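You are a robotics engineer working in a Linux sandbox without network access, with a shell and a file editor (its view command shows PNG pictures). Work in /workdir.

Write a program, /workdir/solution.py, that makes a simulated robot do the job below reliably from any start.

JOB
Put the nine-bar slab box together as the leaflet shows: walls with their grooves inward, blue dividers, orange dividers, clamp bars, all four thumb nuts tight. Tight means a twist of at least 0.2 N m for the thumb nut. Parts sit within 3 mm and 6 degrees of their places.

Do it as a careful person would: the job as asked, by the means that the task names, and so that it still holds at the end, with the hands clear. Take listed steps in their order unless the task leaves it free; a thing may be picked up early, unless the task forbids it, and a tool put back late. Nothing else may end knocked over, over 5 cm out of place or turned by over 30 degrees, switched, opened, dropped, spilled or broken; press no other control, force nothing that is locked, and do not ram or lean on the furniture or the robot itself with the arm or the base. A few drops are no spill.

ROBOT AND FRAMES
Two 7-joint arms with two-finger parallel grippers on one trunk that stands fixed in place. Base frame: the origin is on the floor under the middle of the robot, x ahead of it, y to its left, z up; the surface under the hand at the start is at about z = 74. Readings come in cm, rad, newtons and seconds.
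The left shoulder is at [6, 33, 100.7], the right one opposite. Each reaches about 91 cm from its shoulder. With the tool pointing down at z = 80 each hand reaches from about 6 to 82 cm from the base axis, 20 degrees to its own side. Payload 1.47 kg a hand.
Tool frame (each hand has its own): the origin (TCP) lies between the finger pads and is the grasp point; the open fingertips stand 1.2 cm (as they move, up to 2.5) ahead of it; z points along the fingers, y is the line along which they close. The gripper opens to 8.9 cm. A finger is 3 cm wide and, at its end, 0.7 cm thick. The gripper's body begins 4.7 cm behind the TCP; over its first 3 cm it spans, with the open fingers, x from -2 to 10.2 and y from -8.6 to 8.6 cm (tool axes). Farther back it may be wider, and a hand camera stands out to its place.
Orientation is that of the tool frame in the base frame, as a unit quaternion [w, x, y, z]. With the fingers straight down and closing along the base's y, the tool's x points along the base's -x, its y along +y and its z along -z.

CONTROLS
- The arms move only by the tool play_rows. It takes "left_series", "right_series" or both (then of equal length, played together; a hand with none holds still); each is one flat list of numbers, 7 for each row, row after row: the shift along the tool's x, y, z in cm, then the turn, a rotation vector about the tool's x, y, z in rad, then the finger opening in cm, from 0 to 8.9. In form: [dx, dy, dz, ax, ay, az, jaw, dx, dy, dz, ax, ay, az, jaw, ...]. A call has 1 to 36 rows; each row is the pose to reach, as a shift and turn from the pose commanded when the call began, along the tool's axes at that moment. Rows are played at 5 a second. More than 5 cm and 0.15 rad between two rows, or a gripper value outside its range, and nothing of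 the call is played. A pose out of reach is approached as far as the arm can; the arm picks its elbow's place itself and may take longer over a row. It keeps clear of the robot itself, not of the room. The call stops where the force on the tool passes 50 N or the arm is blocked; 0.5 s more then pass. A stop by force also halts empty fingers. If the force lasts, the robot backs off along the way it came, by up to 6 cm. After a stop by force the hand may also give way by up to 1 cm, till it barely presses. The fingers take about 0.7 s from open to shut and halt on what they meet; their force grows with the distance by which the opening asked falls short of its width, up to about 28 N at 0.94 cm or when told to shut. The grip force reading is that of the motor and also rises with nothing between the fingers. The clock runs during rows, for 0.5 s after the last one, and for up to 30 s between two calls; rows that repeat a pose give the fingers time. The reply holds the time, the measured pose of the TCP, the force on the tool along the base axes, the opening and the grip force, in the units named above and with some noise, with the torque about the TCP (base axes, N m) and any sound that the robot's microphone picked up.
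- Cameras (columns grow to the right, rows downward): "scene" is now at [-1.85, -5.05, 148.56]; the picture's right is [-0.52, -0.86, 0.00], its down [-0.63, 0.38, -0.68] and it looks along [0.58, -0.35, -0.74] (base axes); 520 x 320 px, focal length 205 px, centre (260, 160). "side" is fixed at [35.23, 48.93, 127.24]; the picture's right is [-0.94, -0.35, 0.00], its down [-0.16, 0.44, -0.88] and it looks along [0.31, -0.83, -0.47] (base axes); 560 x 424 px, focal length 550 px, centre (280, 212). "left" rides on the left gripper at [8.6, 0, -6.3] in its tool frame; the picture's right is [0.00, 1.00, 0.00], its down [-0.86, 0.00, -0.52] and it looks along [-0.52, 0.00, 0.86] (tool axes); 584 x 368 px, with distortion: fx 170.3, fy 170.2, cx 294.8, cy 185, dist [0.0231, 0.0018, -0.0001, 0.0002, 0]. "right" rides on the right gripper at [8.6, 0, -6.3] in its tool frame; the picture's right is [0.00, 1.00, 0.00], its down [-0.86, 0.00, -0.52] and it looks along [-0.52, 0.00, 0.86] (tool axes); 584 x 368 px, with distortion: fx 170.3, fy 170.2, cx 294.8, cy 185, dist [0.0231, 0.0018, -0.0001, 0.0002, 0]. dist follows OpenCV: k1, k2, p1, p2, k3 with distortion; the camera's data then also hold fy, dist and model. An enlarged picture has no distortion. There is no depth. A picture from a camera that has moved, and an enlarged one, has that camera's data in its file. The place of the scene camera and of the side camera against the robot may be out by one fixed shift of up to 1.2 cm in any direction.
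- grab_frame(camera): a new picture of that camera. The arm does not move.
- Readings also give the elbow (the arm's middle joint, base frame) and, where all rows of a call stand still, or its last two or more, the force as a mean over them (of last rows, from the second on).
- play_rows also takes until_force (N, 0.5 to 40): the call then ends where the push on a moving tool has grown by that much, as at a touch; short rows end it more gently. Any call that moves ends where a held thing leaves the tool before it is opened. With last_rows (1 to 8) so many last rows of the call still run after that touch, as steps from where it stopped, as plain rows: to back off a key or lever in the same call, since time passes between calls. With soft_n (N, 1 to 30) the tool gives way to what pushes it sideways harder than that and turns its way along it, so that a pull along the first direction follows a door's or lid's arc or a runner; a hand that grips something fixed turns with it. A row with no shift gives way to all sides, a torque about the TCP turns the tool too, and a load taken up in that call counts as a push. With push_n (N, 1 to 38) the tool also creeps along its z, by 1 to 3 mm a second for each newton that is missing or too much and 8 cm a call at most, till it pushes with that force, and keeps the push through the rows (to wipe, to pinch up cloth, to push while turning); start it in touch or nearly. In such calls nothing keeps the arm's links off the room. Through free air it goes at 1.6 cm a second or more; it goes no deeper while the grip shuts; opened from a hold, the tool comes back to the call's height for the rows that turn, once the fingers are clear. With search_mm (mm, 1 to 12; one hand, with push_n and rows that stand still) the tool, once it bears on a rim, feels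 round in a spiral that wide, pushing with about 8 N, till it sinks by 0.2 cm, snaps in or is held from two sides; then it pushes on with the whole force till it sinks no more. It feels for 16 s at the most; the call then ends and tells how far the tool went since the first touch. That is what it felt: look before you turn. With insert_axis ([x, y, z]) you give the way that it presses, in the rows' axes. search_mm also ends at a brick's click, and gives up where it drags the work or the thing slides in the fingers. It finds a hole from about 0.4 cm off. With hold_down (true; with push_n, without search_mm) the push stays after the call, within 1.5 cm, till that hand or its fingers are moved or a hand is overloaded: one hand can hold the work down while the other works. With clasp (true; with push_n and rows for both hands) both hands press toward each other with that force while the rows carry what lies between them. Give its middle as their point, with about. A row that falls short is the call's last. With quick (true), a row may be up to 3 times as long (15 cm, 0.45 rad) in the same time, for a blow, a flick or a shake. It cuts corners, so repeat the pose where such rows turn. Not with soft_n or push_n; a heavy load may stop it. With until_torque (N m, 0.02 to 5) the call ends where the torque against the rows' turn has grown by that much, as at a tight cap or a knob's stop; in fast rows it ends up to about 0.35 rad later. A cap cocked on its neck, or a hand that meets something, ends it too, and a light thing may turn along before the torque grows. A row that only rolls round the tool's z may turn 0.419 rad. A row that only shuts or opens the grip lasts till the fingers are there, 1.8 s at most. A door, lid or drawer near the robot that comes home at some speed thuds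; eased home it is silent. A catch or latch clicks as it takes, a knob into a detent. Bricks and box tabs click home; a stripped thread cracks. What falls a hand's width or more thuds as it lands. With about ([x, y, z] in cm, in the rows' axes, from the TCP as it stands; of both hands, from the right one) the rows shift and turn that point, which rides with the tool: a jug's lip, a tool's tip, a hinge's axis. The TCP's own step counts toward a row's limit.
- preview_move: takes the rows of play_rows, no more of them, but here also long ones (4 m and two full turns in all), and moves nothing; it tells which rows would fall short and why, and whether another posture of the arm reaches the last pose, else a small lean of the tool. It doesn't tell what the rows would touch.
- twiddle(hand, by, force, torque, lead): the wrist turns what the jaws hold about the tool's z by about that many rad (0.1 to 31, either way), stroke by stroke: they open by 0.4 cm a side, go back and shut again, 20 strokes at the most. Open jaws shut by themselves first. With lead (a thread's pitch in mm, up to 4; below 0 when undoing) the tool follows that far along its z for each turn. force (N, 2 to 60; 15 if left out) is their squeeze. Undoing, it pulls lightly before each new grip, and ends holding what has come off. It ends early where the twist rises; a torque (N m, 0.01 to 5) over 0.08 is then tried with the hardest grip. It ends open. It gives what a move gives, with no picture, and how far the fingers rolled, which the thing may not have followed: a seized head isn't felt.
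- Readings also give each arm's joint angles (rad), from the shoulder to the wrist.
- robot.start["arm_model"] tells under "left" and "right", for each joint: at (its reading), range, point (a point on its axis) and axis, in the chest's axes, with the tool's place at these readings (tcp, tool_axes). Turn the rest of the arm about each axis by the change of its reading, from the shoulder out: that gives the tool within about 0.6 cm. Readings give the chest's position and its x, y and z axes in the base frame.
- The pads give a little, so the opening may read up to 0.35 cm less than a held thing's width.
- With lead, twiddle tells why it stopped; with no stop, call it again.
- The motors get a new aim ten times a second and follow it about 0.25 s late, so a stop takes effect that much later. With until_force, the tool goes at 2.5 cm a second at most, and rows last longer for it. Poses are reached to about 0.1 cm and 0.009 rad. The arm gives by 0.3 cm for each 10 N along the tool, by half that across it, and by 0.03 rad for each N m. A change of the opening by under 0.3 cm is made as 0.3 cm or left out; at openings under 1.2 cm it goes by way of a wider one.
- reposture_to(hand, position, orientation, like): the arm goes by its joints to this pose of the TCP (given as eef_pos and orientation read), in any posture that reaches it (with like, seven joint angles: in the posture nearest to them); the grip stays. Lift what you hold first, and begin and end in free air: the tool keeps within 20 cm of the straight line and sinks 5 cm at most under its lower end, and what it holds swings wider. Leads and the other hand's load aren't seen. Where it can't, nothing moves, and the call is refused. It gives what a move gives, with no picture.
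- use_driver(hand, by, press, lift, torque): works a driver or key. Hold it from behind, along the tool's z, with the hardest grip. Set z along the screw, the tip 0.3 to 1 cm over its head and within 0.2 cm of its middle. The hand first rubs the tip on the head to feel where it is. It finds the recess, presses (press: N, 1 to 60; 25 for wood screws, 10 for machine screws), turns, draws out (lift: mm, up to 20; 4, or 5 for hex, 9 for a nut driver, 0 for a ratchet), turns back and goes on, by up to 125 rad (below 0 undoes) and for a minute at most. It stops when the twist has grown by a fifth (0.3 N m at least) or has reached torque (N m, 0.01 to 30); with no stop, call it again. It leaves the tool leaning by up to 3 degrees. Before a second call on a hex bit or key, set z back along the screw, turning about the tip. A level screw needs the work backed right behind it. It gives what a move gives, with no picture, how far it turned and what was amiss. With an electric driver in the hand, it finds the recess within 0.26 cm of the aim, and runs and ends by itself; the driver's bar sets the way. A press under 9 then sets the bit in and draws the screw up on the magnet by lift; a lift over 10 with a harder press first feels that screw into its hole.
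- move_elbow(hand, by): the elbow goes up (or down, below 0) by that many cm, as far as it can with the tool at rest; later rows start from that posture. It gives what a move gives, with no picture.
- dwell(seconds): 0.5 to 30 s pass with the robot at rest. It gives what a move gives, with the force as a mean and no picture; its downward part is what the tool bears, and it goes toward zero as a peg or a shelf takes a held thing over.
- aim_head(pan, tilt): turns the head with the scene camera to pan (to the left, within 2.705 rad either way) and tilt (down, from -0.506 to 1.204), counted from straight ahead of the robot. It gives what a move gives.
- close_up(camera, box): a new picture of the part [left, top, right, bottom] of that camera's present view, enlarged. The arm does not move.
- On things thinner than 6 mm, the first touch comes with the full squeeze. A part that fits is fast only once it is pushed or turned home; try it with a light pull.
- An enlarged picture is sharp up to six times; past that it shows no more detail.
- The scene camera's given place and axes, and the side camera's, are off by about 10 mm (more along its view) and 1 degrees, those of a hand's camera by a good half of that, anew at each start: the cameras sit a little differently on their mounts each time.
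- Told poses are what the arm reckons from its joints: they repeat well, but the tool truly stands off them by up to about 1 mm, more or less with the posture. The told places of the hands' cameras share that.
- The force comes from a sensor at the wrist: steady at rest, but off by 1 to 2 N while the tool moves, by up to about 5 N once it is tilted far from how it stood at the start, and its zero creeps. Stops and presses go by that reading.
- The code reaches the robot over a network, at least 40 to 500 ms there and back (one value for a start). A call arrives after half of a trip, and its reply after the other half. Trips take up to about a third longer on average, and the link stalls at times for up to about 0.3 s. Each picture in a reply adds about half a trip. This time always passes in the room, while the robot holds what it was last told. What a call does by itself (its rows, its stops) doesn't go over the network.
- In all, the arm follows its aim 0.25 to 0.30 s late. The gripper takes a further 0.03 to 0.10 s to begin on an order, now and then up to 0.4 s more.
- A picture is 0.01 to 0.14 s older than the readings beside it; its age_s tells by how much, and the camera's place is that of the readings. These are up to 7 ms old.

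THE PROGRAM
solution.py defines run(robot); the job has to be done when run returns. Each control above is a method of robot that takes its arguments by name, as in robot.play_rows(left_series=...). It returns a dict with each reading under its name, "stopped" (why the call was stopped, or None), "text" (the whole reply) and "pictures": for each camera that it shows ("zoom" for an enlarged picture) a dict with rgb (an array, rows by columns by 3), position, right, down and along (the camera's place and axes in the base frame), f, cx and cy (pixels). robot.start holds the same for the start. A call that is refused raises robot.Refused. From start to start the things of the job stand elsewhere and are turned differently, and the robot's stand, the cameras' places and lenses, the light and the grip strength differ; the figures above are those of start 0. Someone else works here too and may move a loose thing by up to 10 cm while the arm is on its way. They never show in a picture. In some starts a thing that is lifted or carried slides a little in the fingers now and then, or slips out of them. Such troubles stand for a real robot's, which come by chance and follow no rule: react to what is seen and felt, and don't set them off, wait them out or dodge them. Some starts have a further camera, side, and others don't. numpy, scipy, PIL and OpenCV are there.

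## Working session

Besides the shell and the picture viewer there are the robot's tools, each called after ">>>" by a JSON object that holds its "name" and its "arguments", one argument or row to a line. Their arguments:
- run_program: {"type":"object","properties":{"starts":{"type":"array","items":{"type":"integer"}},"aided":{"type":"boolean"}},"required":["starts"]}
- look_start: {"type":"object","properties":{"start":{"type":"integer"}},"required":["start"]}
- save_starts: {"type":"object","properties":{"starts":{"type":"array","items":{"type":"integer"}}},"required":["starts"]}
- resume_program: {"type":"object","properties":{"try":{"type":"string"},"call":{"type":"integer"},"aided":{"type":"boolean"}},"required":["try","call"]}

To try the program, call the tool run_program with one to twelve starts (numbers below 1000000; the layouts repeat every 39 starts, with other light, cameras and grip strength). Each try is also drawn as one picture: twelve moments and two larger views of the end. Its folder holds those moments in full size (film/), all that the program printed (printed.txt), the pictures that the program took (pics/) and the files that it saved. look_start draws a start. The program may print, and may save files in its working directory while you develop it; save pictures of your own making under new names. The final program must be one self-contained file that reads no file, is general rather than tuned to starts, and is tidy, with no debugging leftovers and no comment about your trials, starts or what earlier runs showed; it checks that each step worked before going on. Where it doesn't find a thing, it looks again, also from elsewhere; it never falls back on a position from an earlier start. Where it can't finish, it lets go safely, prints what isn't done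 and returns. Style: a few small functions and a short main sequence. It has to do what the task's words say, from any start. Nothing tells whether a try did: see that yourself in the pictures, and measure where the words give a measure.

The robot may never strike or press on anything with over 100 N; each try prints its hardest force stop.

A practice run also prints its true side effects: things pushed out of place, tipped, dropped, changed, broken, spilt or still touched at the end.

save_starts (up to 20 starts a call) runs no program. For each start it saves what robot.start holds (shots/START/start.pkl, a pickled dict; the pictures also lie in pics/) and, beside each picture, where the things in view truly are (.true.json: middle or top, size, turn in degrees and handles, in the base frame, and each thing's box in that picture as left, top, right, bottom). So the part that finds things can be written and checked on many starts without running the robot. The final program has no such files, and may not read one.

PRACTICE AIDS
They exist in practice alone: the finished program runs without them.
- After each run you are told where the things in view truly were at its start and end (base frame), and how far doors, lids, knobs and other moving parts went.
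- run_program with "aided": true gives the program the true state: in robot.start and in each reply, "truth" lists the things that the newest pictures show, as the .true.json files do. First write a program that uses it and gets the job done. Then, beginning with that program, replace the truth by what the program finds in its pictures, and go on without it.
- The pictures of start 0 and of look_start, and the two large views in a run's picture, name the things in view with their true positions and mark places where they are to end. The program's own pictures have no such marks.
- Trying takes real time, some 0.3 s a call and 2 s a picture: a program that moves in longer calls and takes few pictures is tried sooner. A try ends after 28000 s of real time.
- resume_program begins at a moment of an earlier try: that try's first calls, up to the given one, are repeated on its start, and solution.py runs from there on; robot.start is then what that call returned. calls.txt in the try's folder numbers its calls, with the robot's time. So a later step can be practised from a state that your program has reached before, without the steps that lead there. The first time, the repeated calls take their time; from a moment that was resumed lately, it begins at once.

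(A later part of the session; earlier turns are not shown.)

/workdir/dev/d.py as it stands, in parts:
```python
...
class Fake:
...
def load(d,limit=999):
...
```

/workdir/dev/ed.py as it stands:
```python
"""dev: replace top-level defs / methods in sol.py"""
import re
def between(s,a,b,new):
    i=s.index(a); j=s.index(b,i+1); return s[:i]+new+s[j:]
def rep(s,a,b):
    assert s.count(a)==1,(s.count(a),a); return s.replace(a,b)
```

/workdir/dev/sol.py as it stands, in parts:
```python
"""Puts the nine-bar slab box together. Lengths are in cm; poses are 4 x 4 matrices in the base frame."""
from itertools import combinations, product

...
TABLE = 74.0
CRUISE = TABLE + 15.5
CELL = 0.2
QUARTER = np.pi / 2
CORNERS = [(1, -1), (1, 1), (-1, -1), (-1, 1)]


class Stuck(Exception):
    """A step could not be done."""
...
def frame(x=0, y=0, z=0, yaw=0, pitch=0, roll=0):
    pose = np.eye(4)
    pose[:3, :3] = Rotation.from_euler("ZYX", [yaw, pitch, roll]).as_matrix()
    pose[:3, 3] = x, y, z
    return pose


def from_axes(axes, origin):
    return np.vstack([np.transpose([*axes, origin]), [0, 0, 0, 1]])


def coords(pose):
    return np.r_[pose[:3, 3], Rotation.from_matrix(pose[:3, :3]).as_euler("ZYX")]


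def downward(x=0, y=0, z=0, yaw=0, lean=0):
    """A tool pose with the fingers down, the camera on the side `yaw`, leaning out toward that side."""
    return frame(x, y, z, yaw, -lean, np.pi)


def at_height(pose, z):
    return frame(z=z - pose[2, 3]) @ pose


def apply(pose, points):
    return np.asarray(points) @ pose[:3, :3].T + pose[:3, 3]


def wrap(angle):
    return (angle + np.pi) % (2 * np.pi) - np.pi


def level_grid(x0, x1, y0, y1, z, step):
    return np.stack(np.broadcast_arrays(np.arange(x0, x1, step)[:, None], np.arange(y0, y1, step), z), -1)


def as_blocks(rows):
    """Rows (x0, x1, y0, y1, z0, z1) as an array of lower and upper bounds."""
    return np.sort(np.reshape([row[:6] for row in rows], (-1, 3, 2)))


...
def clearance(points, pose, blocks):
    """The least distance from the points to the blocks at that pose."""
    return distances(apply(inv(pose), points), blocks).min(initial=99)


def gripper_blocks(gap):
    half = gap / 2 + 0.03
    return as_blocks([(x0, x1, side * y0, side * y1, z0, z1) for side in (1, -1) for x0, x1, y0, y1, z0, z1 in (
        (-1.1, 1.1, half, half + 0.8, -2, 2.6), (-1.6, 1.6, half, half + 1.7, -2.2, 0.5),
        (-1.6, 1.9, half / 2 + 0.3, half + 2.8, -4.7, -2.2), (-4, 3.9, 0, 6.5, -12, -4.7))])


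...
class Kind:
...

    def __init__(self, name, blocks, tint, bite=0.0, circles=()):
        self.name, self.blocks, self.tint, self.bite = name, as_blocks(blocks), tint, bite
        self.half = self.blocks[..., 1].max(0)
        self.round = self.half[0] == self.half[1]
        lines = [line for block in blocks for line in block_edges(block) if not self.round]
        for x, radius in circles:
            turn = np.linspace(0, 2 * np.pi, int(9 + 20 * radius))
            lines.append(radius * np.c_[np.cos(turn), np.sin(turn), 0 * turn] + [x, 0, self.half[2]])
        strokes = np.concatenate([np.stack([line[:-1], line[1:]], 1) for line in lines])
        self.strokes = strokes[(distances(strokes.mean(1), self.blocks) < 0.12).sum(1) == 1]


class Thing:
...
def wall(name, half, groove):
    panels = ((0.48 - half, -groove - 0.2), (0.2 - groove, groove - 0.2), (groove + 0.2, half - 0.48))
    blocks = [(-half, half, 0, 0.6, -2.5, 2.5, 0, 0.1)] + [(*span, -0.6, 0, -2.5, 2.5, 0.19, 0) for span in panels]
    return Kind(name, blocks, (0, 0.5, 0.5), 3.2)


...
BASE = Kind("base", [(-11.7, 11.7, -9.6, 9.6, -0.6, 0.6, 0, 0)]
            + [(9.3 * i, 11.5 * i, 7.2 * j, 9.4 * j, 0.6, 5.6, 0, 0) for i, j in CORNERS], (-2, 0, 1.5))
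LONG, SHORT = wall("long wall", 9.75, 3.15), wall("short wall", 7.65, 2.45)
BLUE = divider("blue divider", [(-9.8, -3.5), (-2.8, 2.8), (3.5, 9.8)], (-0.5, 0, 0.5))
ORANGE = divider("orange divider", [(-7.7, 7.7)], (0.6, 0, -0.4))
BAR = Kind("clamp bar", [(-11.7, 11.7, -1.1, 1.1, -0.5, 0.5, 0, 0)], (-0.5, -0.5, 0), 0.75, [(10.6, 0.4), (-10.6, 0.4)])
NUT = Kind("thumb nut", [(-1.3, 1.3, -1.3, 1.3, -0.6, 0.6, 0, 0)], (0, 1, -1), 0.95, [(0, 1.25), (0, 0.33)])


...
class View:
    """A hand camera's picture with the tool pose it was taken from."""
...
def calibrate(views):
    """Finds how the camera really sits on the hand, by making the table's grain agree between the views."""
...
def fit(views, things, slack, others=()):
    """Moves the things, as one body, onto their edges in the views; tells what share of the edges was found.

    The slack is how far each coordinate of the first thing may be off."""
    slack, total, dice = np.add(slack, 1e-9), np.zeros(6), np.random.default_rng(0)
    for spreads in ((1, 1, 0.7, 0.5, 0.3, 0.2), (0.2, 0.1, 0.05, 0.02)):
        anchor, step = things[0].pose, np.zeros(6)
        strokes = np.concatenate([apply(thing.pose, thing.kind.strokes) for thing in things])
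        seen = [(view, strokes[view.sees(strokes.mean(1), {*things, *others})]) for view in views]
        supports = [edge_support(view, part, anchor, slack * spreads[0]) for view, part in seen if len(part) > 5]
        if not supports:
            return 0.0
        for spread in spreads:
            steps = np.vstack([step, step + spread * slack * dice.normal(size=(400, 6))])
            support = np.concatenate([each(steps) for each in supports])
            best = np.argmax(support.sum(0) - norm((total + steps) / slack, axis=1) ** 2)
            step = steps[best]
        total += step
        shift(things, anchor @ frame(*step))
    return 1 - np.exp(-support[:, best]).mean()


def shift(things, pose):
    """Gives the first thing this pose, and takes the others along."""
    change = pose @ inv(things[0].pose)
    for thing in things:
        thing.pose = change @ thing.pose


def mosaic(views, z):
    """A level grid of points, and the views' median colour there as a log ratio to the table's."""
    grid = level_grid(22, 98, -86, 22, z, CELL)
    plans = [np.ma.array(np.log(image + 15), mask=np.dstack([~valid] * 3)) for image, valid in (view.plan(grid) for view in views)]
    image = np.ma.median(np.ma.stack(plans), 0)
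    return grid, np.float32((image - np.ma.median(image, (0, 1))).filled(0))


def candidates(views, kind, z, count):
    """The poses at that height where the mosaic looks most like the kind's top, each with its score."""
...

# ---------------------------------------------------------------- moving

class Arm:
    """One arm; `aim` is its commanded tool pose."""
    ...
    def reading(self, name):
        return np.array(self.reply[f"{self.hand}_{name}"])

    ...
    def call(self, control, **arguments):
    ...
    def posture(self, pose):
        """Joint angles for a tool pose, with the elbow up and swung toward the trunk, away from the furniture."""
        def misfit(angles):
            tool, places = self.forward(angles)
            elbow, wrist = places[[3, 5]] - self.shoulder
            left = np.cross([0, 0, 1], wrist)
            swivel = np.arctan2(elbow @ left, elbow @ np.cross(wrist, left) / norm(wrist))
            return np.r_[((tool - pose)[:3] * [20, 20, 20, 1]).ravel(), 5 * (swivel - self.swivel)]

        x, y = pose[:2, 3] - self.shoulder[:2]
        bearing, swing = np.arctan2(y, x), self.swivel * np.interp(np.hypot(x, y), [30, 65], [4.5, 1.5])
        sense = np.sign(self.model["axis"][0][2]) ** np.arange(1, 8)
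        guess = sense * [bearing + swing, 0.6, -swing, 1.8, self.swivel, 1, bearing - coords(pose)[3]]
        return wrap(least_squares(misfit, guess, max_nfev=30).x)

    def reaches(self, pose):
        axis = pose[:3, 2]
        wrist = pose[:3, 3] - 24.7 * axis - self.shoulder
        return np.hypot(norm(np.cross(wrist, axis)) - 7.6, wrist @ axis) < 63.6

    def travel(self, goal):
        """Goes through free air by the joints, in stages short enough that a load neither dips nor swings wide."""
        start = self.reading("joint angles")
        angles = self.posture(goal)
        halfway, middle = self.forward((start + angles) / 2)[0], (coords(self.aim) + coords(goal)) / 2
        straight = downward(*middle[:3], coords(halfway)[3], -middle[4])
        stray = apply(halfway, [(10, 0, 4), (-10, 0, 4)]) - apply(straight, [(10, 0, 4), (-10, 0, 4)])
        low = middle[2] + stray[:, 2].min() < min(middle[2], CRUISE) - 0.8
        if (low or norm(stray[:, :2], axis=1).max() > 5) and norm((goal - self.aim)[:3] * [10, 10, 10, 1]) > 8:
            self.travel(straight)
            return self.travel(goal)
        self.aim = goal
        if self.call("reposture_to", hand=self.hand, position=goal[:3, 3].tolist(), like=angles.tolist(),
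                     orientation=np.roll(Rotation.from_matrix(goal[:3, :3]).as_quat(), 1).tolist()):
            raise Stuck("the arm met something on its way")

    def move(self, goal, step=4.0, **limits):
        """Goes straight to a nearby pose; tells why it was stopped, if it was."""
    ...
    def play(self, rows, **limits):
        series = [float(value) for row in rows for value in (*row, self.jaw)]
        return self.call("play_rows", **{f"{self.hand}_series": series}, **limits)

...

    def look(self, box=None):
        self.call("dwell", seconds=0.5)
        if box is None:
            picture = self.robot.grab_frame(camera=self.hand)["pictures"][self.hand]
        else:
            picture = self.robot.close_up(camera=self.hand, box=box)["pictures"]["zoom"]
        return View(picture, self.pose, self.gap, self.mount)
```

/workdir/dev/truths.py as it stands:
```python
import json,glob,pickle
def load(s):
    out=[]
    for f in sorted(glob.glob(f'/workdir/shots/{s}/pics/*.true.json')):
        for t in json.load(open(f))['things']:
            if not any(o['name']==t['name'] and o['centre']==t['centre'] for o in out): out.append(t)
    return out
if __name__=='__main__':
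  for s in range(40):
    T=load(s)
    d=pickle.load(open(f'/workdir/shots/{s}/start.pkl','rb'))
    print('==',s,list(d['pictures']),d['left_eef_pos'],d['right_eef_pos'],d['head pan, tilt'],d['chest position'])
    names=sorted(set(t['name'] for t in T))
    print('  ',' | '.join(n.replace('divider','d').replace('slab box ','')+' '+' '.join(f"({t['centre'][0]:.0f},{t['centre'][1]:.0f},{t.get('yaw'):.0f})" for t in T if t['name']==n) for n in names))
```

```bash
cd /workdir/dev && python - <<'EOF'
from ed import *
s=open('sol.py').read()
s=rep(s,'dice.normal(size=(400, 6))','dice.normal(size=(1200, 6))')
s=rep(s,'''def __init__(self, name, blocks, tint, bite=0.0, circles=()):
        self.name, self.blocks, self.tint, self.bite = name, as_blocks(blocks), tint, bite
        self.half = self.blocks[..., 1].max(0)
        self.round = self.half[0] == self.half[1]
''','''def __init__(self, name, blocks, tint, bite=0.0, circles=(), symmetry=2):
        self.name, self.blocks, self.tint, self.bite = name, as_blocks(blocks), tint, bite
        self.half, self.round = self.blocks[..., 1].max(0), symmetry > 2
        self.turns = [frame(yaw=2 * np.pi * k / symmetry) for k in range(symmetry)]
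''')
s=rep(s,'(0, 0.5, 0.5), 3.2)','(0, 0.5, 0.5), 3.2, symmetry=1)')
s=rep(s,'[(0, 1.25), (0, 0.33)])\n','''[(0, 1.25), (0, 0.33)], 24)

RACK = [(BLUE, 0), (ORANGE, 3.5), (SHORT, -4), (LONG, -8.3)]
LEAFLET = [(LONG, frame(0, 7.8, 3.1)), (LONG, frame(0, -7.8, 3.1, np.pi)),
           *[(SHORT, frame(9.9 * side, 0, 3.1, -QUARTER * side)) for side in (1, -1)],
           *[(BLUE, frame(0, 2.45 * side, 3.05)) for side in (1, -1)],
           *[(ORANGE, frame(3.15 * side, 0, 3.05, QUARTER)) for side in (1, -1)],
           *[(BAR, frame(0, 8.5 * side, 6.1)) for side in (-1, 1)],
           *[(NUT, frame(10.6 * i, 8.5 * j, 7.2)) for i, j in CORNERS]]
''')
s=rep(s,'# ---------------------------------------------------------------- moving','''def find(views, group, known):
    """Puts the group where the views show it best, apart from the other known things; tells whether they show it."""
    first, others = group[0], [thing for thing in known if thing not in group]
    trials = [(0, first.pose)]
    for likeness, pose in candidates(views, first.kind, first.pose[2, 3], 8 if first.kind.round else 4):
        if all(clearance(pose[None, :3, 3], other.pose, other.kind.blocks) > 1 for other in others):
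            for flip in (0, np.pi):
                shift(group, pose @ frame(yaw=flip))
                trials.append((likeness * fit(views, group, (0.5, 0.5, 0, 0.03, 0, 0), others), first.pose))
    merit, pose = max(trials, key=lambda trial: trial[0])
    shift(group, pose)
    return merit > (0.42 if first.kind.round else 0.18)


# ---------------------------------------------------------------- moving''')
s=between(s,'    def reaches','    def travel','''    def bearing(self, pose):
        return np.arctan2(*(pose[:3, 3] - self.shoulder)[1::-1])

    def twist(self, pose):
        """How far the wrist is rolled from its middle at that tool pose."""
        return abs(wrap(coords(pose)[3] - self.bearing(pose)))

    def reaches(self, pose):
        axis = pose[:3, 2]
        wrists = [at_height(pose, z)[:3, 3] - 24.7 * axis - self.shoulder for z in (pose[2, 3], CRUISE)]
        return np.hypot(norm(np.cross(wrists, axis), axis=1) - 7.6, wrists @ axis).max() < 63.6 and self.twist(pose) < 2.4

''')
s=rep(s,'''        x, y = pose[:2, 3] - self.shoulder[:2]
        bearing, swing = np.arctan2(y, x), self.swivel * np.interp(np.hypot(x, y), [30, 65], [4.5, 1.5])
''','''        bearing, wanted = self.bearing(pose), np.interp(-coords(pose)[4], [0.2, 0.5], [self.swivel, 0])
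        swing = wanted * np.interp(norm(pose[:2, 3] - self.shoulder[:2]), [30, 65], [4.5, 1.5])
''').replace('(swivel - self.swivel)','(swivel - wanted)').replace('1.8, self.swivel, 1,','1.8, wanted, 1,')
s=rep(s,'''    def look(self, box=None):
        self.call("dwell", seconds=0.5)
        if box is None:
            picture = self.robot.grab_frame(camera=self.hand)["pictures"][self.hand]
        else:
            picture = self.robot.close_up(camera=self.hand, box=box)["pictures"]["zoom"]
        return View(picture, self.pose, self.gap, self.mount)
''','''    def rise(self):
        self.move(at_height(self.aim, max(self.aim[2, 3], CRUISE)), 2)

    def lower(self, goal, free):
        """Goes down to the goal, feeling its way from `free` cm over it; tells how far short it ended."""
        self.move(frame(z=free) @ goal, 2)
        self.move(goal, 0.5, until_force=6)
        return self.pose[2, 3] - goal[2, 3]

    def release(self):
        self.grip(self.gap + 1.4)
        self.rise()

    def screw(self, wrist, step=0.4, **limits):
        """Rolls the wrist toward that angle along a 1 mm thread; tells why it was stopped, if it was."""
        angle = np.clip(wrist - self.reading("joint angles")[6], -35 * step, 35 * step)
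        row = np.array([0, 0, angle / (20 * np.pi), 0, 0, angle])
        self.aim = self.aim @ frame(z=row[2], yaw=angle)
        return self.play(np.linspace(0, row, int(abs(angle) / step) + 2)[1:], **limits)

    def look(self):
        self.call("dwell", seconds=0.5)
        return View(self.robot.grab_frame(camera=self.hand)["pictures"][self.hand], self.pose, self.gap, self.mount)

    def look_at(self, thing, yaw, lean=0.15):
        """Pictures of the thing from its two sides, with the hand leaning out as far as its reach needs."""
        views = []
        for side in (-5, 5):
            poses = (downward(*thing.pose[:2, 3], TABLE + 6, yaw, more) @ frame(-3, side, -13) for more in np.arange(lean, 1.2, 0.05))
            self.travel(next(filter(self.reaches, (at_height(pose, max(pose[2, 3], CRUISE)) for pose in poses))))
            views.append(self.look())
        return views


# ---------------------------------------------------------------- the job

class Job:
    """What is known of the table, and the steps that work on it. `box` is the base with the parts already in it."""

    def __init__(self, robot):
        self.arm, self.helper = Arm(robot, "right", 0.42), Arm(robot, "left", 0)
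        self.box, self.loose, self.clutter = [Thing(BASE, frame(z=TABLE + 0.6))], [], np.zeros((0, 3))
        self.base = self.box[0]

    @property
    def things(self):
        return self.box + self.loose

    def obstacles(self, apart_from):
        return np.vstack([self.clutter, *[thing.points for thing in self.things if thing is not apart_from]])

    def clear_hands(self):
        self.helper.travel(downward(42, 40, TABLE + 34, np.clip(self.helper.reading("joint angles")[6], -2.2, 2.2)))
        self.arm.move(downward(44, -24, TABLE + 30, -2.6))

    def survey(self):
        views = []
        for x, y, side in SURVEY:
            self.arm.travel(downward(x, y, TABLE + 30, side * QUARTER))
            views.append(self.arm.look())
        return views

    def take_stock(self):
        """Finds the base, the parts, and whatever else of colour lies about."""
        self.arm.grip(0)
        views = self.survey()
        calibrate(views)
        if not find(views, self.box, []):
            raise Stuck("the base wasn't found")
        self.base.pose = max((self.base.pose @ turn for turn in BASE.turns), key=lambda pose: pose[1, 0])
        racks = [[Thing(kind, frame(0, y, TABLE + 0.6 + kind.half[2])) for kind, y in RACK] for _ in range(2)]
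        for group in racks + [[Thing(kind, frame(z=TABLE + kind.half[2]))] for kind in [BAR] * 2 + [NUT] * 4]:
            if find(views, group, self.things):
                self.loose += group
        grid, image = mosaic(views, TABLE + 2)
        self.clutter = grid[::3, ::3][np.ptp(image[::3, ::3], axis=2) > 0.4]
        for nut in (thing for thing in self.loose if thing.kind is NUT):
            self.clutter = self.clutter[norm(self.clutter - nut.pose[:3, 3], axis=1) > 2.8]

    def locate(self, group, yaw, lean=0.15):
        """Measures where the group stands; if it has gone, searches the table for it and says no."""
        views = self.arm.look_at(group[0], yaw, lean)
        if fit(views, group, (0.6, 0.3, 0, 0.02, 0, 0), self.things) > SEEN:
            return True
        find(self.survey(), group, self.things)
        return False

    def best_grip(self, thing):
        """The cost, arm and tool pose of the most upright grip that keeps clear of the neighbours."""
        kind, obstacles, options = thing.kind, self.obstacles(thing), []
        x, y, z, yaw = coords(thing.pose)[:4]
        for arm, turn in product((self.arm, self.helper), np.arange(0, 6.2, np.pi / (12 if kind.round else 1))):
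            grips = (downward(x, y, z + kind.half[2] - kind.bite, yaw + turn, lean) @ frame(min(2 * lean, 1.1), 0, -2.4)
                     for lean in np.arange(0, 1.11, 0.05))
            for grip in islice(filter(arm.reaches, grips), 1):
                room = clearance(obstacles, grip, gripper_blocks(2 * kind.half[1] + 1.6))
                cost = 10 * max(1 - room, 0) - 5 * coords(grip)[4] + 0.1 * arm.twist(grip) + 0.7 * (arm is self.helper)
                options.append((cost, arm, grip))
        if not options:
            raise Stuck(f"a {kind.name} is out of reach")
        return min(options, key=lambda option: option[0])

    def grasp(self, thing, arm, grip):
        """Closes the fingers on the thing; tells its pose in them."""
        width = 2 * thing.kind.half[1]
        arm.travel(at_height(grip, CRUISE))
        arm.grip(width + 1.6)
        if arm.lower(grip, thing.kind.bite + 2) > 0.3:
            raise Dropped
        arm.grip(0)
        if not 0.12 < arm.gap or abs(arm.gap - width) > 0.4:
            raise Dropped
        arm.holding = True
        x, _, z = apply(inv(arm.pose), thing.pose[:3, 3])
        return from_axes((inv(grip) @ thing.pose)[:3, :3].T, (x, 0, z))

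    def free_spot(self, thing, arm, grip):
        """A tool pose that sets the thing down on bare table within easy reach."""
        obstacles, hold, (_, _, z, _, pitch, _) = self.obstacles(thing)[::3], inv(grip) @ thing.pose, coords(grip)

        def merit(tool):
            room = clearance(obstacles, tool @ hold, thing.kind.blocks)
            return min(room, 5, apply(tool @ hold, thing.kind.strokes)[..., 0].min() - 26) - 0.02 * norm(tool - grip)

        spots = [frame(x, y, z) for x, y in product(range(34, 66, 3), range(-64, 4, 3))]
        tools = [downward(*spot[:3, 3], arm.bearing(spot) + turn, -pitch) for spot in spots if self.arm.reaches(spot @ downward())
                 for turn in ([0] if thing.kind.round else np.linspace(-QUARTER, QUARTER, 5))]
        return max(filter(arm.reaches, tools), key=merit)

    def set_aside(self, thing, arm, grip):
        spot = self.free_spot(thing, arm, grip)
        hold = self.grasp(thing, arm, grip)
        arm.rise()
        arm.travel(at_height(spot, CRUISE))
        arm.lower(spot, 2)
        thing.pose = spot @ hold
        arm.release()

    def tool_for(self, kind, place, hold):
        return min((self.base.pose @ place @ turn @ inv(hold) for turn in kind.turns), key=self.arm.twist)

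    def insert(self, thing, place, hold):
        """Brings the held thing down into its place."""
        arm, kind = self.arm, thing.kind
        arm.rise()
        for nudge in NUDGES:
            _, _, _, yaw, pitch, _ = coords(self.tool_for(kind, place, hold))
            if not self.locate(self.box, yaw, -pitch):
                continue
            arm.travel(at_height(self.tool_for(kind, place, hold), CRUISE))
            view = arm.look()
            held = Thing(kind, arm.pose @ hold)
            fit([view], [held], (0.1, 0.1, 0.4, 0, 0, 0) if kind.round else (0, 0, 0.4, 0, 0, 0))
            hold = inv(arm.pose) @ held.pose
            goal = frame(*nudge, -0.3) @ self.tool_for(kind, place, hold)
            if arm.lower(goal, 2 * kind.half[2] + 2) < (1.1 if kind.round else 0.9):
                return
            arm.rise()
        raise Stuck(f"a {kind.name} doesn't go in")

    def tighten(self, place):
        """Runs the nut in the fingers down stroke by stroke, then twists it tight."""
        arm, (x, y, z) = self.arm, (self.base.pose @ place)[:3, 3]
        for _ in range(14):
            seated = arm.screw(2.6, until_torque=0.15)
            arm.grip(3.8)
            arm.screw(0 if seated else -2.6)
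            arm.move(downward(x, y, z + 2.1, coords(arm.aim)[3]))
            arm.grip(0)
            if seated and (arm.screw(2.6, 0.03, until_torque=0.3) or abs(arm.reading("ft_torque")[2]) > 0.23):
                return
        raise Stuck("a thumb nut doesn't come tight")

    def attempt(self, thing, place=None):
        """Tries once to bring the thing to its place in the box, or else to a free spot; tells whether it is there."""
        _, arm, grip = self.best_grip(thing)
        if not self.locate([thing], coords(grip)[3] if arm is self.arm else self.arm.bearing(grip)):
            return False
        _, arm, grip = self.best_grip(thing)
        try:
            if place is None or arm is self.helper or -coords(grip)[4] > (0.01 if thing.kind.round else 0.26):
                self.set_aside(thing, arm, grip)
                return place is None
            self.insert(thing, place, self.grasp(thing, arm, grip))
            if thing.kind is NUT:
                self.tighten(place)
            arm.release()
            return True
        except Dropped:
            arm.release()
            return False
        finally:
            if arm is self.helper:
                arm.travel(downward(42, 40, TABLE + 34))

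    def add(self, kind, place):
        """Puts one part of that kind into its place."""
        def effort(thing):
            turn = coords(inv(thing.pose) @ self.base.pose @ place)[3]
            return self.best_grip(thing)[0] + 10 * abs(turn) * (kind is SHORT)

        for _ in range(8):
            spare = Thing(kind, frame(z=TABLE + kind.half[2]))
            if all(thing.kind is not kind for thing in self.loose) and find(self.survey(), [spare], self.things):
                self.loose.append(spare)
            thing = min((thing for thing in self.loose if thing.kind is kind), key=effort, default=None)
            if thing and self.attempt(thing, place):
                thing.pose = self.base.pose @ place
                self.loose.remove(thing)
                self.box.append(thing)
                return
        raise Stuck(f"no {kind.name} could be brought to its place")

    def make_room(self):
        """Clears the table for the base to come within the hand's upright reach; tells how far that is."""
        studs = [(self.base.pose @ place)[:2, 3] for kind, place in LEAFLET if kind is NUT]
        pull = max(norm(studs - self.arm.shoulder[:2], axis=1).max() - 68, 0)
        near = frame(-pull) @ self.base.pose
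        self.clutter = np.vstack([self.clutter, *apply(near, level_grid(-11.5, 12, -9.5, 10, 0, 1))])
        for thing in self.loose:
            for _ in range(5):
                if thing.kind in (BAR, NUT) and clearance(thing.points, near, BASE.blocks) < 2.5:
                    self.attempt(thing)
        return pull

    def slide_box(self, handle, by):
        """Slides the box away from the robot, holding it by one of its parts."""
        self.locate(self.box, QUARTER)
        _, arm, grip = self.best_grip(handle)
        self.grasp(handle, arm, grip)
        arm.move(frame(by) @ arm.aim, 0.5, until_force=20)
        shift(self.box, frame(*(arm.pose - grip)[:2, 3]) @ self.base.pose)
        arm.release()


def run(robot):
    job = Job(robot)
    job.clear_hands()
    job.take_stock()
    pull = job.make_room()
    job.add(*LEAFLET[0])
    job.slide_box(job.box[1], -pull)
    for kind, place in LEAFLET[1:]:
        job.add(kind, place)
    job.slide_box(job.box[10], pull)
    job.arm.travel(downward(44, -30, TABLE + 30))
''')
s=rep(s,'import combinations, product','import combinations, islice, product')
s=rep(s,'CELL = 0.2\n','''CELL = 0.2
SEEN = 0.38
SURVEY = [(46, -14, -1), (61, -10, -1), (64, -50, -1), (48, -48, -1), (48, -48, 1), (64, -50, 1), (61, -10, 1), (46, -14, 1)]
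NUDGES = [(0, 0), (0, 0), (0.15, 0.15), (-0.15, -0.15), (0.15, -0.15), (-0.15, 0.15)]
''')
open('sol.py','w').write(s)
EOF
cat > trace.py <<'EOF'
EOF
rm trace.py
cat > runner.py <<'EOF'
"""dev only: runs sol.run with logging"""
import sol, spy, traceback, time, pickle, numpy as np
from sol import *
def c4(p): c=coords(p); c[3:]=np.degrees(c[3:]); return c
def hook(robot):
    robot=spy.Spy(robot); say=robot.say
    def truth(t):
        c=[x for x in robot.truth if x['name'].endswith(t.kind.name)]
        if not c: return ''
        x=min(c,key=lambda x:norm(np.array(x['centre'][:2])-t.pose[:2,3])); return f"true {x['centre']} {x['yaw']} {x['tilt']} err {t.pose[:3,3]-x['centre']}"
    fit0,find0=sol.fit,sol.find; quiet=[0]
    def fit(views,things,slack,others=()):
        p=things[0].pose; q=fit0(views,things,slack,others)
        if not quiet[0]: say(f'  #fit {things[0].kind.name} n={len(things)} v={len(views)} q={q:.2f} at {c4(things[0].pose)[:4]} moved {c4(inv(p)@things[0].pose)}',truth(things[0]))
        return q
    def find(views,group,*a):
        quiet[0]=1; t=time.time(); r=find0(views,group,*a); quiet[0]=0; say(f'  #find {group[0].kind.name} n={len(group)} {r} at {c4(group[0].pose)[:4]} {time.time()-t:.1f}s'); return r
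    sol.fit,sol.find=fit,find
    def show(a): return f'{a.kind.name}@{c4(a.pose)[:4].round(1)}' if isinstance(a,Thing) else a.name if isinstance(a,Kind) else a.hand if isinstance(a,Arm) else str(c4(a)) if np.shape(a)==(4,4) else '%.2f'%a if isinstance(a,float) else str(a)
    def wrapm(cls,name,begin=True):
        f=getattr(cls,name,None)
        def g(self,*a,**k):
            if begin: say(f'#{name}',*map(show,a))
            if name=='add': pickle.dump(dict(box=[(t.kind.name,t.pose) for t in self.box],loose=[(t.kind.name,t.pose) for t in self.loose],clutter=self.clutter,mount=self.arm.mount,start={k:v for k,v in robot.start.items() if k=='arm_model'}),open(f'state{robot.n}.pkl','wb'))
            try: r=f(self,*a,**k)
            except Exception as e: say(f'#{name} raised {e!r}'); raise
            if r is not None: say(f'  #{name} ->',show(r),*([] if begin else map(show,a)))
            return r
        if f: setattr(cls,name,g)
    for n in ('add','attempt','set_aside','slide_box','tighten','make_room','grasp','seated','reseat'): wrapm(Job,n)
    wrapm(Arm,'lower',False)
    return robot
def run(robot):
    robot=hook(robot)
    try: sol.run(robot)
    except Exception: robot.say(traceback.format_exc()); print(traceback.format_exc()[-400:])
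EOF
cat > ../solution.py <<'EOF'
import sys; sys.path.insert(0,'/workdir/dev')
from runner import run
EOF
cat > t9.py <<'EOF'
from d import *
import truths
from runner import c4
for s in range(39):
    J=Job(Fake(pickle.load(open(f'/workdir/shots/{s}/start.pkl','rb')))); T=list(filter(None,map(tthing,truths.load(s))))
    J.base.pose=[t for t in T if t.kind is BASE][0].pose; J.loose=[t for t in T if t.kind in(NUT,)]; out=[]
    for t in J.loose:
        if norm(t.pose[:2,3]-J.arm.shoulder[:2])<68: continue
        t0=time.time()
        try: c,a,g=J.best_grip(t); t1=time.time(); sp=J.free_spot(t,a,g); out.append(f'{t.pose[:2,3]} {a.hand} c={c:.1f} {c4(g)[3:5].round()} -> {sp[:2,3]} r={norm(sp[:2,3]-a.shoulder[:2]):.0f} {t1-t0:.1f}s {time.time()-t1:.1f}s')
        except Stuck: out.append(f'{t.pose[:2,3]} UNREACHABLE')
    if out: print(s,*out,sep=' | ')
EOF
python t9.py
```

```text
0 | [86.6  3. ] left c=4.7 [-20. -46.] -> [64.  2.] r=66 0.1s 0.1s
1 | [80.4  3.2] right c=2.8 [ 27. -32.] -> [64.  2.] r=68 0.1s 0.1s | [ 72.  -64.1] right c=0.8 [-28.  -9.] -> [ 64. -64.] r=66 0.1s 0.1s
3 | [ 65.2 -69.7] right c=0.0 [-33.   0.] -> [ 64. -64.] r=66 0.1s 0.1s
6 | [66.5  6.2] right c=0.5 [38. -6.] -> [64.  2.] r=68 0.1s 0.1s
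7 | [79.4  4.2] left c=2.7 [-28. -23.] -> [64.  2.] r=66 0.1s 0.1s | [ 77.9 -61.4] right c=1.5 [-16. -17.] -> [ 64. -61.] r=64 0.1s 0.1s
11 | [ 68.4 -69.2] right c=0.5 [-35.  -6.] -> [ 64. -64.] r=66 0.1s 0.1s
14 | [81.3  0.5] right c=2.8 [ 26. -32.] -> [64. -1.] r=66 0.1s 0.1s
20 | [ 65.6 -69.6] right c=0.3 [-36.  -3.] -> [ 64. -64.] r=66 0.1s 0.1s
21 | [ 86.9 -63.4] right c=4.3 [-23. -49.] -> [ 64. -64.] r=66 0.1s 0.1s
26 | [ 84.7 -57. ] right c=2.8 [-13. -32.] -> [ 64. -58.] r=63 0.1s 0.1s
30 | [66.9  6. ] right c=0.5 [34. -6.] -> [64.  2.] r=68 0.0s 0.1s | [ 67.  -63.6] right c=0.0 [-28.   0.] -> [ 64. -64.] r=66 0.1s 0.1s
31 | [86.2  0.1] right c=4.3 [ 19. -49.] -> [64. -1.] r=66 0.1s 0.1s | [ 72.5 -68. ] right c=1.3 [-25. -14.] -> [ 64. -64.] r=66 0.1s 0.1s
35 | [ 73.7 -65.5] right c=1.3 [-26. -14.] -> [ 64. -64.] r=66 0.1s 0.1s
36 | [ 74.4 -63.3] right c=1.0 [-27. -11.] -> [ 64. -55.] r=62 0.1s 0.1s
37 | [73.3  1.2] right c=1.3 [ 31. -14.] -> [64.  2.] r=68 0.1s 0.1s
```

>>> {"name": "run_program", "arguments": {
  "starts": [39,40,64,66],
  "aided": true
}}

```text
start 39: the program ran to its end; ended at 105 s after 56 calls; force stops 0; side effects: sm side1 is still touched; picture: runs/013_start39/film.png
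truly, at the start (base frame, cm): slab box base middle [71.4, -28.4, 78.1], turned -90.0 degrees; long wall middle [68.9, -11.7, 77.1], turned 0.0 degrees; long wall middle [68.9, -45.1, 77.1], turned -180.0 degrees; short wall middle [68.9, -7.4, 77.1], turned 0.0 degrees; short wall middle [68.9, -49.4, 77.1], turned -180.0 degrees; blue divider middle [68.9, -3.4, 77.1], turned 0.0 degrees; blue divider middle [68.9, -53.4, 77.1], turned -180.0 degrees; orange divider middle [68.9, 0.1, 77.1], turned 0.0 degrees; orange divider middle [68.9, -56.9, 77.1], turned -180.0 degrees; clamp bar middle [55.3, -26.1, 74.5], turned 71.0 degrees; clamp bar middle [39.1, -16.6, 74.5], turned 91.0 degrees; thumb nut middle [46.1, -37.8, 74.6], turned 155.0 degrees; thumb nut middle [86.6, 3.0, 74.6], turned -80.0 degrees; thumb nut middle [54.2, -61.1, 74.6], turned 164.0 degrees; thumb nut middle [54.6, -55.1, 74.6], turned -68.0 degrees; green soap strip middle [54.9, 9.8, 74.7], turned 0.0 degrees
truly, at the end (base frame, cm): slab box base middle [71.4, -28.4, 78.1], turned -90.0 degrees; long wall middle [68.9, -11.7, 77.1], turned 0.0 degrees; long wall middle [68.9, -45.0, 87.9], turned 180.0 degrees; short wall middle [68.9, -7.4, 77.1], turned 0.0 degrees; short wall middle [68.9, -49.4, 77.1], turned -180.0 degrees; blue divider middle [68.9, -3.4, 77.1], turned 0.0 degrees; blue divider middle [68.9, -53.4, 77.1], turned -180.0 degrees; orange divider middle [68.9, 0.1, 77.1], turned 0.0 degrees; orange divider middle [68.9, -56.9, 77.1], turned -180.0 degrees; clamp bar middle [39.9, -46.0, 74.5], turned -66.0 degrees; clamp bar middle [39.1, -16.6, 74.5], turned 91.0 degrees; thumb nut middle [46.1, -37.8, 74.6], turned 155.0 degrees; thumb nut middle [86.6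, 3.0, 74.6], turned -80.0 degrees; thumb nut middle [54.2, -61.1, 74.6], turned 164.0 degrees; thumb nut middle [54.6, -55.1, 74.6], turned -68.0 degrees; slab box leaflet middle [93.1, -27.1, 87.3], turned -89.0 degrees
^^^^^^^^^^^^^^^^^^^^^^^
  File "/workdir/dev/sol.py", line 515, in locate
    views = self.arm.look_at(group[0], yaw, lean)
  File "/workdir/dev/sol.py", line 463, in look_at
    self.travel(next(filter(self.reaches, (at_height(pose, max(pose[2, 3], CRUISE)) for pose in poses))))
                ~~~~^^^^^^^^^^^^^^^^^^^^^^^^^^^^^^^^^^^^^^^^^^^^^^^^^^^^^^^^^^^^^^^^^^^^^^^^^^^^^^^^^^^^
StopIteration

start 40: the program ran to its end; ended at 89 s after 39 calls; force stops 0; side effects: sm side1 is still touched; picture: runs/013_start40/film.png
truly, at the start (base frame, cm): slab box base middle [71.1, -29.8, 78.1], turned -95.0 degrees; long wall middle [68.9, -11.7, 77.1], turned 0.0 degrees; long wall middle [68.9, -45.1, 77.1], turned -180.0 degrees; short wall middle [68.9, -7.4, 77.1], turned 0.0 degrees; short wall middle [68.9, -49.4, 77.1], turned -180.0 degrees; blue divider middle [68.9, -3.4, 77.1], turned 0.0 degrees; blue divider middle [68.9, -53.4, 77.1], turned -180.0 degrees; orange divider middle [68.9, 0.1, 77.1], turned 0.0 degrees; orange divider middle [68.9, -56.9, 77.1], turned -180.0 degrees; clamp bar middle [52.0, -12.2, 74.5], turned -113.0 degrees; clamp bar middle [48.6, -42.7, 74.5], turned -51.0 degrees; thumb nut middle [80.4, 3.2, 74.6], turned -48.0 degrees; thumb nut middle [49.0, 3.7, 74.6], turned 157.0 degrees; thumb nut middle [56.2, -63.5, 74.6], turned 54.0 degrees; green soap strip middle [54.9, 9.8, 74.7], turned 0.0 degrees; red soap strip middle [54.9, 14.2, 74.7], turned -1.0 degrees
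truly, at the end (base frame, cm): slab box base middle [71.1, -29.8, 78.1], turned -95.0 degrees; long wall middle [68.9, -11.7, 77.1], turned 0.0 degrees; long wall middle [68.9, -45.1, 87.9], turned 180.0 degrees; short wall middle [68.9, -7.4, 77.1], turned 0.0 degrees; short wall middle [68.9, -49.4, 77.1], turned -180.0 degrees; blue divider middle [68.9, -3.4, 77.1], turned 0.0 degrees; blue divider middle [68.9, -53.4, 77.1], turned -180.0 degrees; orange divider middle [68.9, 0.1, 77.1], turned 0.0 degrees; orange divider middle [68.9, -56.9, 77.1], turned -180.0 degrees; clamp bar middle [52.0, -12.2, 74.5], turned -113.0 degrees; clamp bar middle [48.6, -42.7, 74.5], turned -51.0 degrees; thumb nut middle [80.4, 3.2, 74.6], turned -48.0 degrees; thumb nut middle [49.0, 3.7, 74.6], turned 157.0 degrees; thumb nut middle [56.2, -63.5, 74.6], turned 54.0 degrees; thumb nut middle [72.0, -64.1, 74.6], turned -178.0 degrees; slab box leaflet middle [93.3, -29.0, 87.3], turned -88.0 degrees
^^^^^^^^^^^^^^^^^^^^^^^
  File "/workdir/dev/sol.py", line 515, in locate
    views = self.arm.look_at(group[0], yaw, lean)
  File "/workdir/dev/sol.py", line 463, in look_at
    self.travel(next(filter(self.reaches, (at_height(pose, max(pose[2, 3], CRUISE)) for pose in poses))))
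                ~~~~^^^^^^^^^^^^^^^^^^^^^^^^^^^^^^^^^^^^^^^^^^^^^^^^^^^^^^^^^^^^^^^^^^^^^^^^^^^^^^^^^^^^
StopIteration

start 64: the program ran to its end; ended at 221 s after 136 calls; force stops 0; side effects: sm side0 is still touched; picture: runs/013_start64/film.png
truly, at the start (base frame, cm): slab box base middle [75.9, -34.9, 78.1], turned -94.0 degrees; long wall middle [73.9, -16.7, 77.1], turned 0.0 degrees; long wall middle [73.9, -50.1, 77.1], turned -180.0 degrees; short wall middle [73.9, -12.4, 77.1], turned 0.0 degrees; short wall middle [73.9, -54.4, 77.1], turned -180.0 degrees; blue divider middle [73.9, -8.4, 77.1], turned 0.0 degrees; blue divider middle [73.9, -58.4, 77.1], turned -180.0 degrees; orange divider middle [73.9, -4.9, 77.1], turned 0.0 degrees; orange divider middle [73.9, -61.9, 77.1], turned -180.0 degrees; clamp bar middle [61.7, -36.2, 74.5], turned -86.0 degrees; clamp bar middle [56.6, -38.3, 74.5], turned -93.0 degrees; thumb nut middle [59.0, -12.3, 74.6], turned -64.0 degrees; thumb nut middle [50.6, -11.4, 74.6], turned 87.0 degrees; thumb nut middle [47.5, -28.0, 74.6], turned 126.0 degrees; thumb nut middle [51.9, -39.2, 74.6], turned 92.0 degrees; green soap strip middle [59.9, 35.3, 74.7], turned -1.0 degrees
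truly, at the end (base frame, cm): slab box base middle [75.9, -34.9, 78.1], turned -94.0 degrees; long wall middle [70.6, -37.5, 91.3], turned 86.0 degrees; long wall middle [73.9, -50.1, 77.1], turned -180.0 degrees; short wall middle [73.9, -12.4, 77.1], turned 0.0 degrees; short wall middle [73.9, -54.4, 77.1], turned -180.0 degrees; blue divider middle [73.9, -8.4, 77.1], turned 0.0 degrees; blue divider middle [73.9, -58.4, 77.1], turned -180.0 degrees; orange divider middle [73.9, -4.9, 77.1], turned 0.0 degrees; orange divider middle [73.9, -61.9, 77.1], turned -180.0 degrees; clamp bar middle [46.1, -46.1, 74.5], turned -63.0 degrees; clamp bar middle [40.1, -16.0, 74.5], turned -109.0 degrees; thumb nut middle [59.0, -12.3, 74.6], turned -64.0 degrees; thumb nut middle [50.6, -11.4, 74.6], turned 87.0 degrees; thumb nut middle [47.5, -28.0, 74.6], turned 126.0 degrees; thumb nut middle [37.1, -46.1, 74.6], turned 70.0 degrees; slab box leaflet middle [98.0, -33.4, 87.3], turned -90.0 degrees
^^^^^^^^^^^^^^^^^^^^^^^
  File "/workdir/dev/sol.py", line 515, in locate
    views = self.arm.look_at(group[0], yaw, lean)
  File "/workdir/dev/sol.py", line 463, in look_at
    self.travel(next(filter(self.reaches, (at_height(pose, max(pose[2, 3], CRUISE)) for pose in poses))))
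                ~~~~^^^^^^^^^^^^^^^^^^^^^^^^^^^^^^^^^^^^^^^^^^^^^^^^^^^^^^^^^^^^^^^^^^^^^^^^^^^^^^^^^^^^
StopIteration

start 66: the program ran to its end; ended at 127 s after 58 calls; force stops 0; side effects: sm side1 is still touched; picture: runs/013_start66/film.png
truly, at the start (base frame, cm): slab box base middle [71.2, -26.8, 78.1], turned -89.0 degrees; long wall middle [68.9, -11.7, 77.1], turned 0.0 degrees; long wall middle [68.9, -45.1, 77.1], turned -180.0 degrees; short wall middle [68.9, -7.4, 77.1], turned 0.0 degrees; short wall middle [68.9, -49.4, 77.1], turned -180.0 degrees; blue divider middle [68.9, -3.4, 77.1], turned 0.0 degrees; blue divider middle [68.9, -53.4, 77.1], turned -180.0 degrees; orange divider middle [68.9, 0.1, 77.1], turned 0.0 degrees; orange divider middle [68.9, -56.9, 77.1], turned -180.0 degrees; clamp bar middle [55.1, -36.6, 74.5], turned -94.0 degrees; clamp bar middle [46.7, -36.1, 74.5], turned 89.0 degrees; thumb nut middle [43.6, -7.8, 74.6], turned 28.0 degrees; thumb nut middle [48.5, -1.6, 74.6], turned -40.0 degrees; thumb nut middle [54.2, -53.1, 74.6], turned 75.0 degrees; thumb nut middle [63.2, -67.0, 74.6], turned -172.0 degrees; green soap strip middle [54.9, 9.8, 74.7], turned 0.0 degrees
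truly, at the end (base frame, cm): slab box base middle [71.2, -26.8, 78.1], turned -89.0 degrees; long wall middle [68.9, -11.7, 77.1], turned 0.0 degrees; long wall middle [68.9, -45.1, 87.9], turned 180.0 degrees; short wall middle [68.9, -7.4, 77.1], turned 0.0 degrees; short wall middle [68.9, -49.4, 77.1], turned -180.0 degrees; blue divider middle [68.9, -3.4, 77.1], turned 0.0 degrees; blue divider middle [68.9, -53.4, 77.1], turned -180.0 degrees; orange divider middle [68.9, 0.1, 77.1], turned 0.0 degrees; orange divider middle [68.9, -56.9, 77.1], turned -180.0 degrees; clamp bar middle [37.0, -37.0, 74.5], turned -98.0 degrees; clamp bar middle [46.7, -36.1, 74.5], turned 89.0 degrees; thumb nut middle [43.6, -7.8, 74.6], turned 28.0 degrees; thumb nut middle [48.5, -1.6, 74.6], turned -40.0 degrees; thumb nut middle [54.2, -53.1, 74.6], turned 75.0 degrees; thumb nut middle [63.2, -67.0, 74.6], turned -172.0 degrees; slab box leaflet middle [92.8, -26.7, 87.3], turned -89.0 degrees
^^^^^^^^^^^^^^^^^^^^^^^
  File "/workdir/dev/sol.py", line 515, in locate
    views = self.arm.look_at(group[0], yaw, lean)
  File "/workdir/dev/sol.py", line 463, in look_at
    self.travel(next(filter(self.reaches, (at_height(pose, max(pose[2, 3], CRUISE)) for pose in poses))))
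                ~~~~^^^^^^^^^^^^^^^^^^^^^^^^^^^^^^^^^^^^^^^^^^^^^^^^^^^^^^^^^^^^^^^^^^^^^^^^^^^^^^^^^^^^
StopIteration
```

```bash
cd /workdir/dev && python - <<'EOF'
from ed import *
s=open('sol.py').read()
s=rep(s,'''            poses = (downward(*thing.pose[:2, 3], TABLE + 6, yaw, more) @ frame(-3, side, -13) for more in np.arange(lean, 1.2, 0.05))
''','''            poses = (frame(*thing.pose[:2, 3], TABLE + 6, bearing, -more) @ downward(0, 0, 0, yaw - bearing, lean) @ frame(-3, side, -13)
                     for more in np.arange(0, 1.2, 0.03))
''')
s=rep(s,'''        views = []
        for side in (-5, 5):''','''        views, bearing = [], self.bearing(thing.pose)
        for side in (-5, 5):''')
open('sol.py','w').write(s)
EOF
grep '#' ../runs/013_start64/log.txt | cut -c1-220; wc -l sol.py
```

```text
  #find base n=1 True at [ 75.79 -34.94  74.6  -93.98] 5.1s
  #find blue divider n=4 True at [73.73 -8.41 77.05  0.04] 9.8s
  #find blue divider n=4 True at [  73.77  -58.35   77.05 -179.91] 8.6s
  #find clamp bar n=1 True at [ 61.6  -36.24  74.5   93.52] 5.9s
  #find clamp bar n=1 True at [ 56.49 -38.27  74.5   87.18] 5.9s
  #find thumb nut n=1 True at [ 47.48 -28.01  74.6    0.18] 2.0s
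  #find thumb nut n=1 True at [ 58.92 -12.33  74.6    0.05] 1.4s
  #find thumb nut n=1 True at [ 50.46 -11.47  74.6   -0.4 ] 1.7s
  #find thumb nut n=1 True at [ 51.84 -39.23  74.6  179.68] 0.9s
#make_room
#attempt clamp bar@[ 61.6 -36.2  74.5  93.5]
  #fit clamp bar n=1 v=2 q=0.91 at [ 61.65 -36.16  74.5   93.5 ] moved [ 0.08 -0.06 -0.   -0.02 -0.   -0.  ] true [61.7, -36.2, 74.5] -86.0 0 err [-0.05  0.04 -0.  ]
#set_aside clamp bar@[ 61.7 -36.2  74.5  93.5] right [ 61.65 -36.16  76.65 -86.5    0.   180.  ]
#grasp clamp bar@[ 61.7 -36.2  74.5  93.5] right [ 61.65 -36.16  76.65 -86.5    0.   180.  ]
  #lower -> -0.03 [ 61.65 -36.16  76.65 -86.5    0.   180.  ] 2.75
  #grasp -> [   0.01    0.      2.15 -180.      0.    180.  ]
  #lower -> -0.01 [ 46.   -46.    76.65 -63.01   0.   180.  ] 2
  #attempt -> True
#attempt clamp bar@[ 56.5 -38.3  74.5  87.2]
  #fit clamp bar n=1 v=2 q=0.90 at [ 56.58 -38.24  74.5   86.98] moved [ 0.03 -0.09  0.   -0.2  -0.    0.  ] true [56.6, -38.3, 74.5] -93.0 0 err [-0.02  0.06  0.  ]
#set_aside clamp bar@[ 56.6 -38.2  74.5  87. ] right [  56.58  -38.24   76.65  -93.02    0.   -180.  ]
#grasp clamp bar@[ 56.6 -38.2  74.5  87. ] right [  56.58  -38.24   76.65  -93.02    0.   -180.  ]
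  #lower -> 0.77 [  56.58  -38.24   76.65  -93.02    0.   -180.  ] 2.75
#grasp raised Dropped()
#set_aside raised Dropped()
  #attempt -> False
#attempt clamp bar@[ 56.6 -38.2  74.5  87. ]
  #fit clamp bar n=1 v=2 q=0.29 at [ 57.72 -38.38  74.5   87.76] moved [-0.08 -1.15 -0.    0.77 -0.   -0.  ] true [60.4, -30.6, 74.5] -92.0 0 err [-2.68 -7.78 -0.  ]
  #find clamp bar n=1 True at [ 60.28 -30.55  74.5  -91.99] 2.4s
  #attempt -> False
#attempt clamp bar@[ 60.3 -30.5  74.5 -92. ]
  #fit clamp bar n=1 v=2 q=0.90 at [ 60.3  -30.6   74.5  -92.01] moved [ 0.05  0.02  0.   -0.02 -0.   -0.  ] true [60.4, -30.6, 74.5] -92.0 0 err [-0.1  0.  -0. ]
#set_aside clamp bar@[ 60.3 -30.6  74.5 -92. ] right [ 60.3  -30.6   76.65  87.99   0.   180.  ]
#grasp clamp bar@[ 60.3 -30.6  74.5 -92. ] right [ 60.3  -30.6   76.65  87.99   0.   180.  ]
  #lower -> 0.00 [ 60.3  -30.6   76.65  87.99   0.   180.  ] 2.75
  #grasp -> [  0.02   0.     2.12 180.     0.   180.  ]
  #lower -> -0.03 [ 40.   -16.    76.65  71.54   0.   180.  ] 2
  #attempt -> True
#attempt thumb nut@[ 51.8 -39.2  74.6 179.7]
  #fit thumb nut n=1 v=2 q=0.66 at [ 51.81 -39.11  74.6  179.76] moved [ 0.03 -0.11 -0.    0.07  0.   -0.  ] true [51.9, -39.2, 74.6] 92.0 0 err [-0.09  0.09  0.  ]
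#set_aside thumb nut@[ 51.8 -39.1  74.6 179.8] right [ 51.81 -39.11  76.65  -0.24   0.   180.  ]
#grasp thumb nut@[ 51.8 -39.1  74.6 179.8] right [ 51.81 -39.11  76.65  -0.24   0.   180.  ]
  #lower -> -0.06 [ 51.81 -39.11  76.65  -0.24   0.   180.  ] 2.95
  #grasp -> [  -0.01    0.      2.07 -180.     -0.    180.  ]
  #lower -> -0.02 [ 37.   -46.    76.65 -22.76   0.   180.  ] 2
  #attempt -> True
  #make_room -> 11.42
#add long wall [0.  7.8 3.1 0.  0.  0. ]
#attempt long wall@[ 73.7 -16.7  77.1   0. ] [0.  7.8 3.1 0.  0.  0. ]
  #fit long wall n=1 v=2 q=0.71 at [ 73.79 -16.67  77.1    0.06] moved [ 0.06  0.03 -0.    0.01 -0.   -0.  ] true [73.9, -16.7, 77.1] 0.0 0 err [-0.11  0.03  0.  ]
#grasp long wall@[ 73.8 -16.7  77.1   0.1] right [ 73.79 -16.67  78.8    0.06   0.   180.  ]
  #lower -> -0.05 [ 73.79 -16.67  78.8    0.06   0.   180.  ] 5.20
  #grasp -> [ -0.02   0.     1.67   0.     0.   180.  ]
#attempt raised StopIteration()
#add raised StopIteration()
680 sol.py
```

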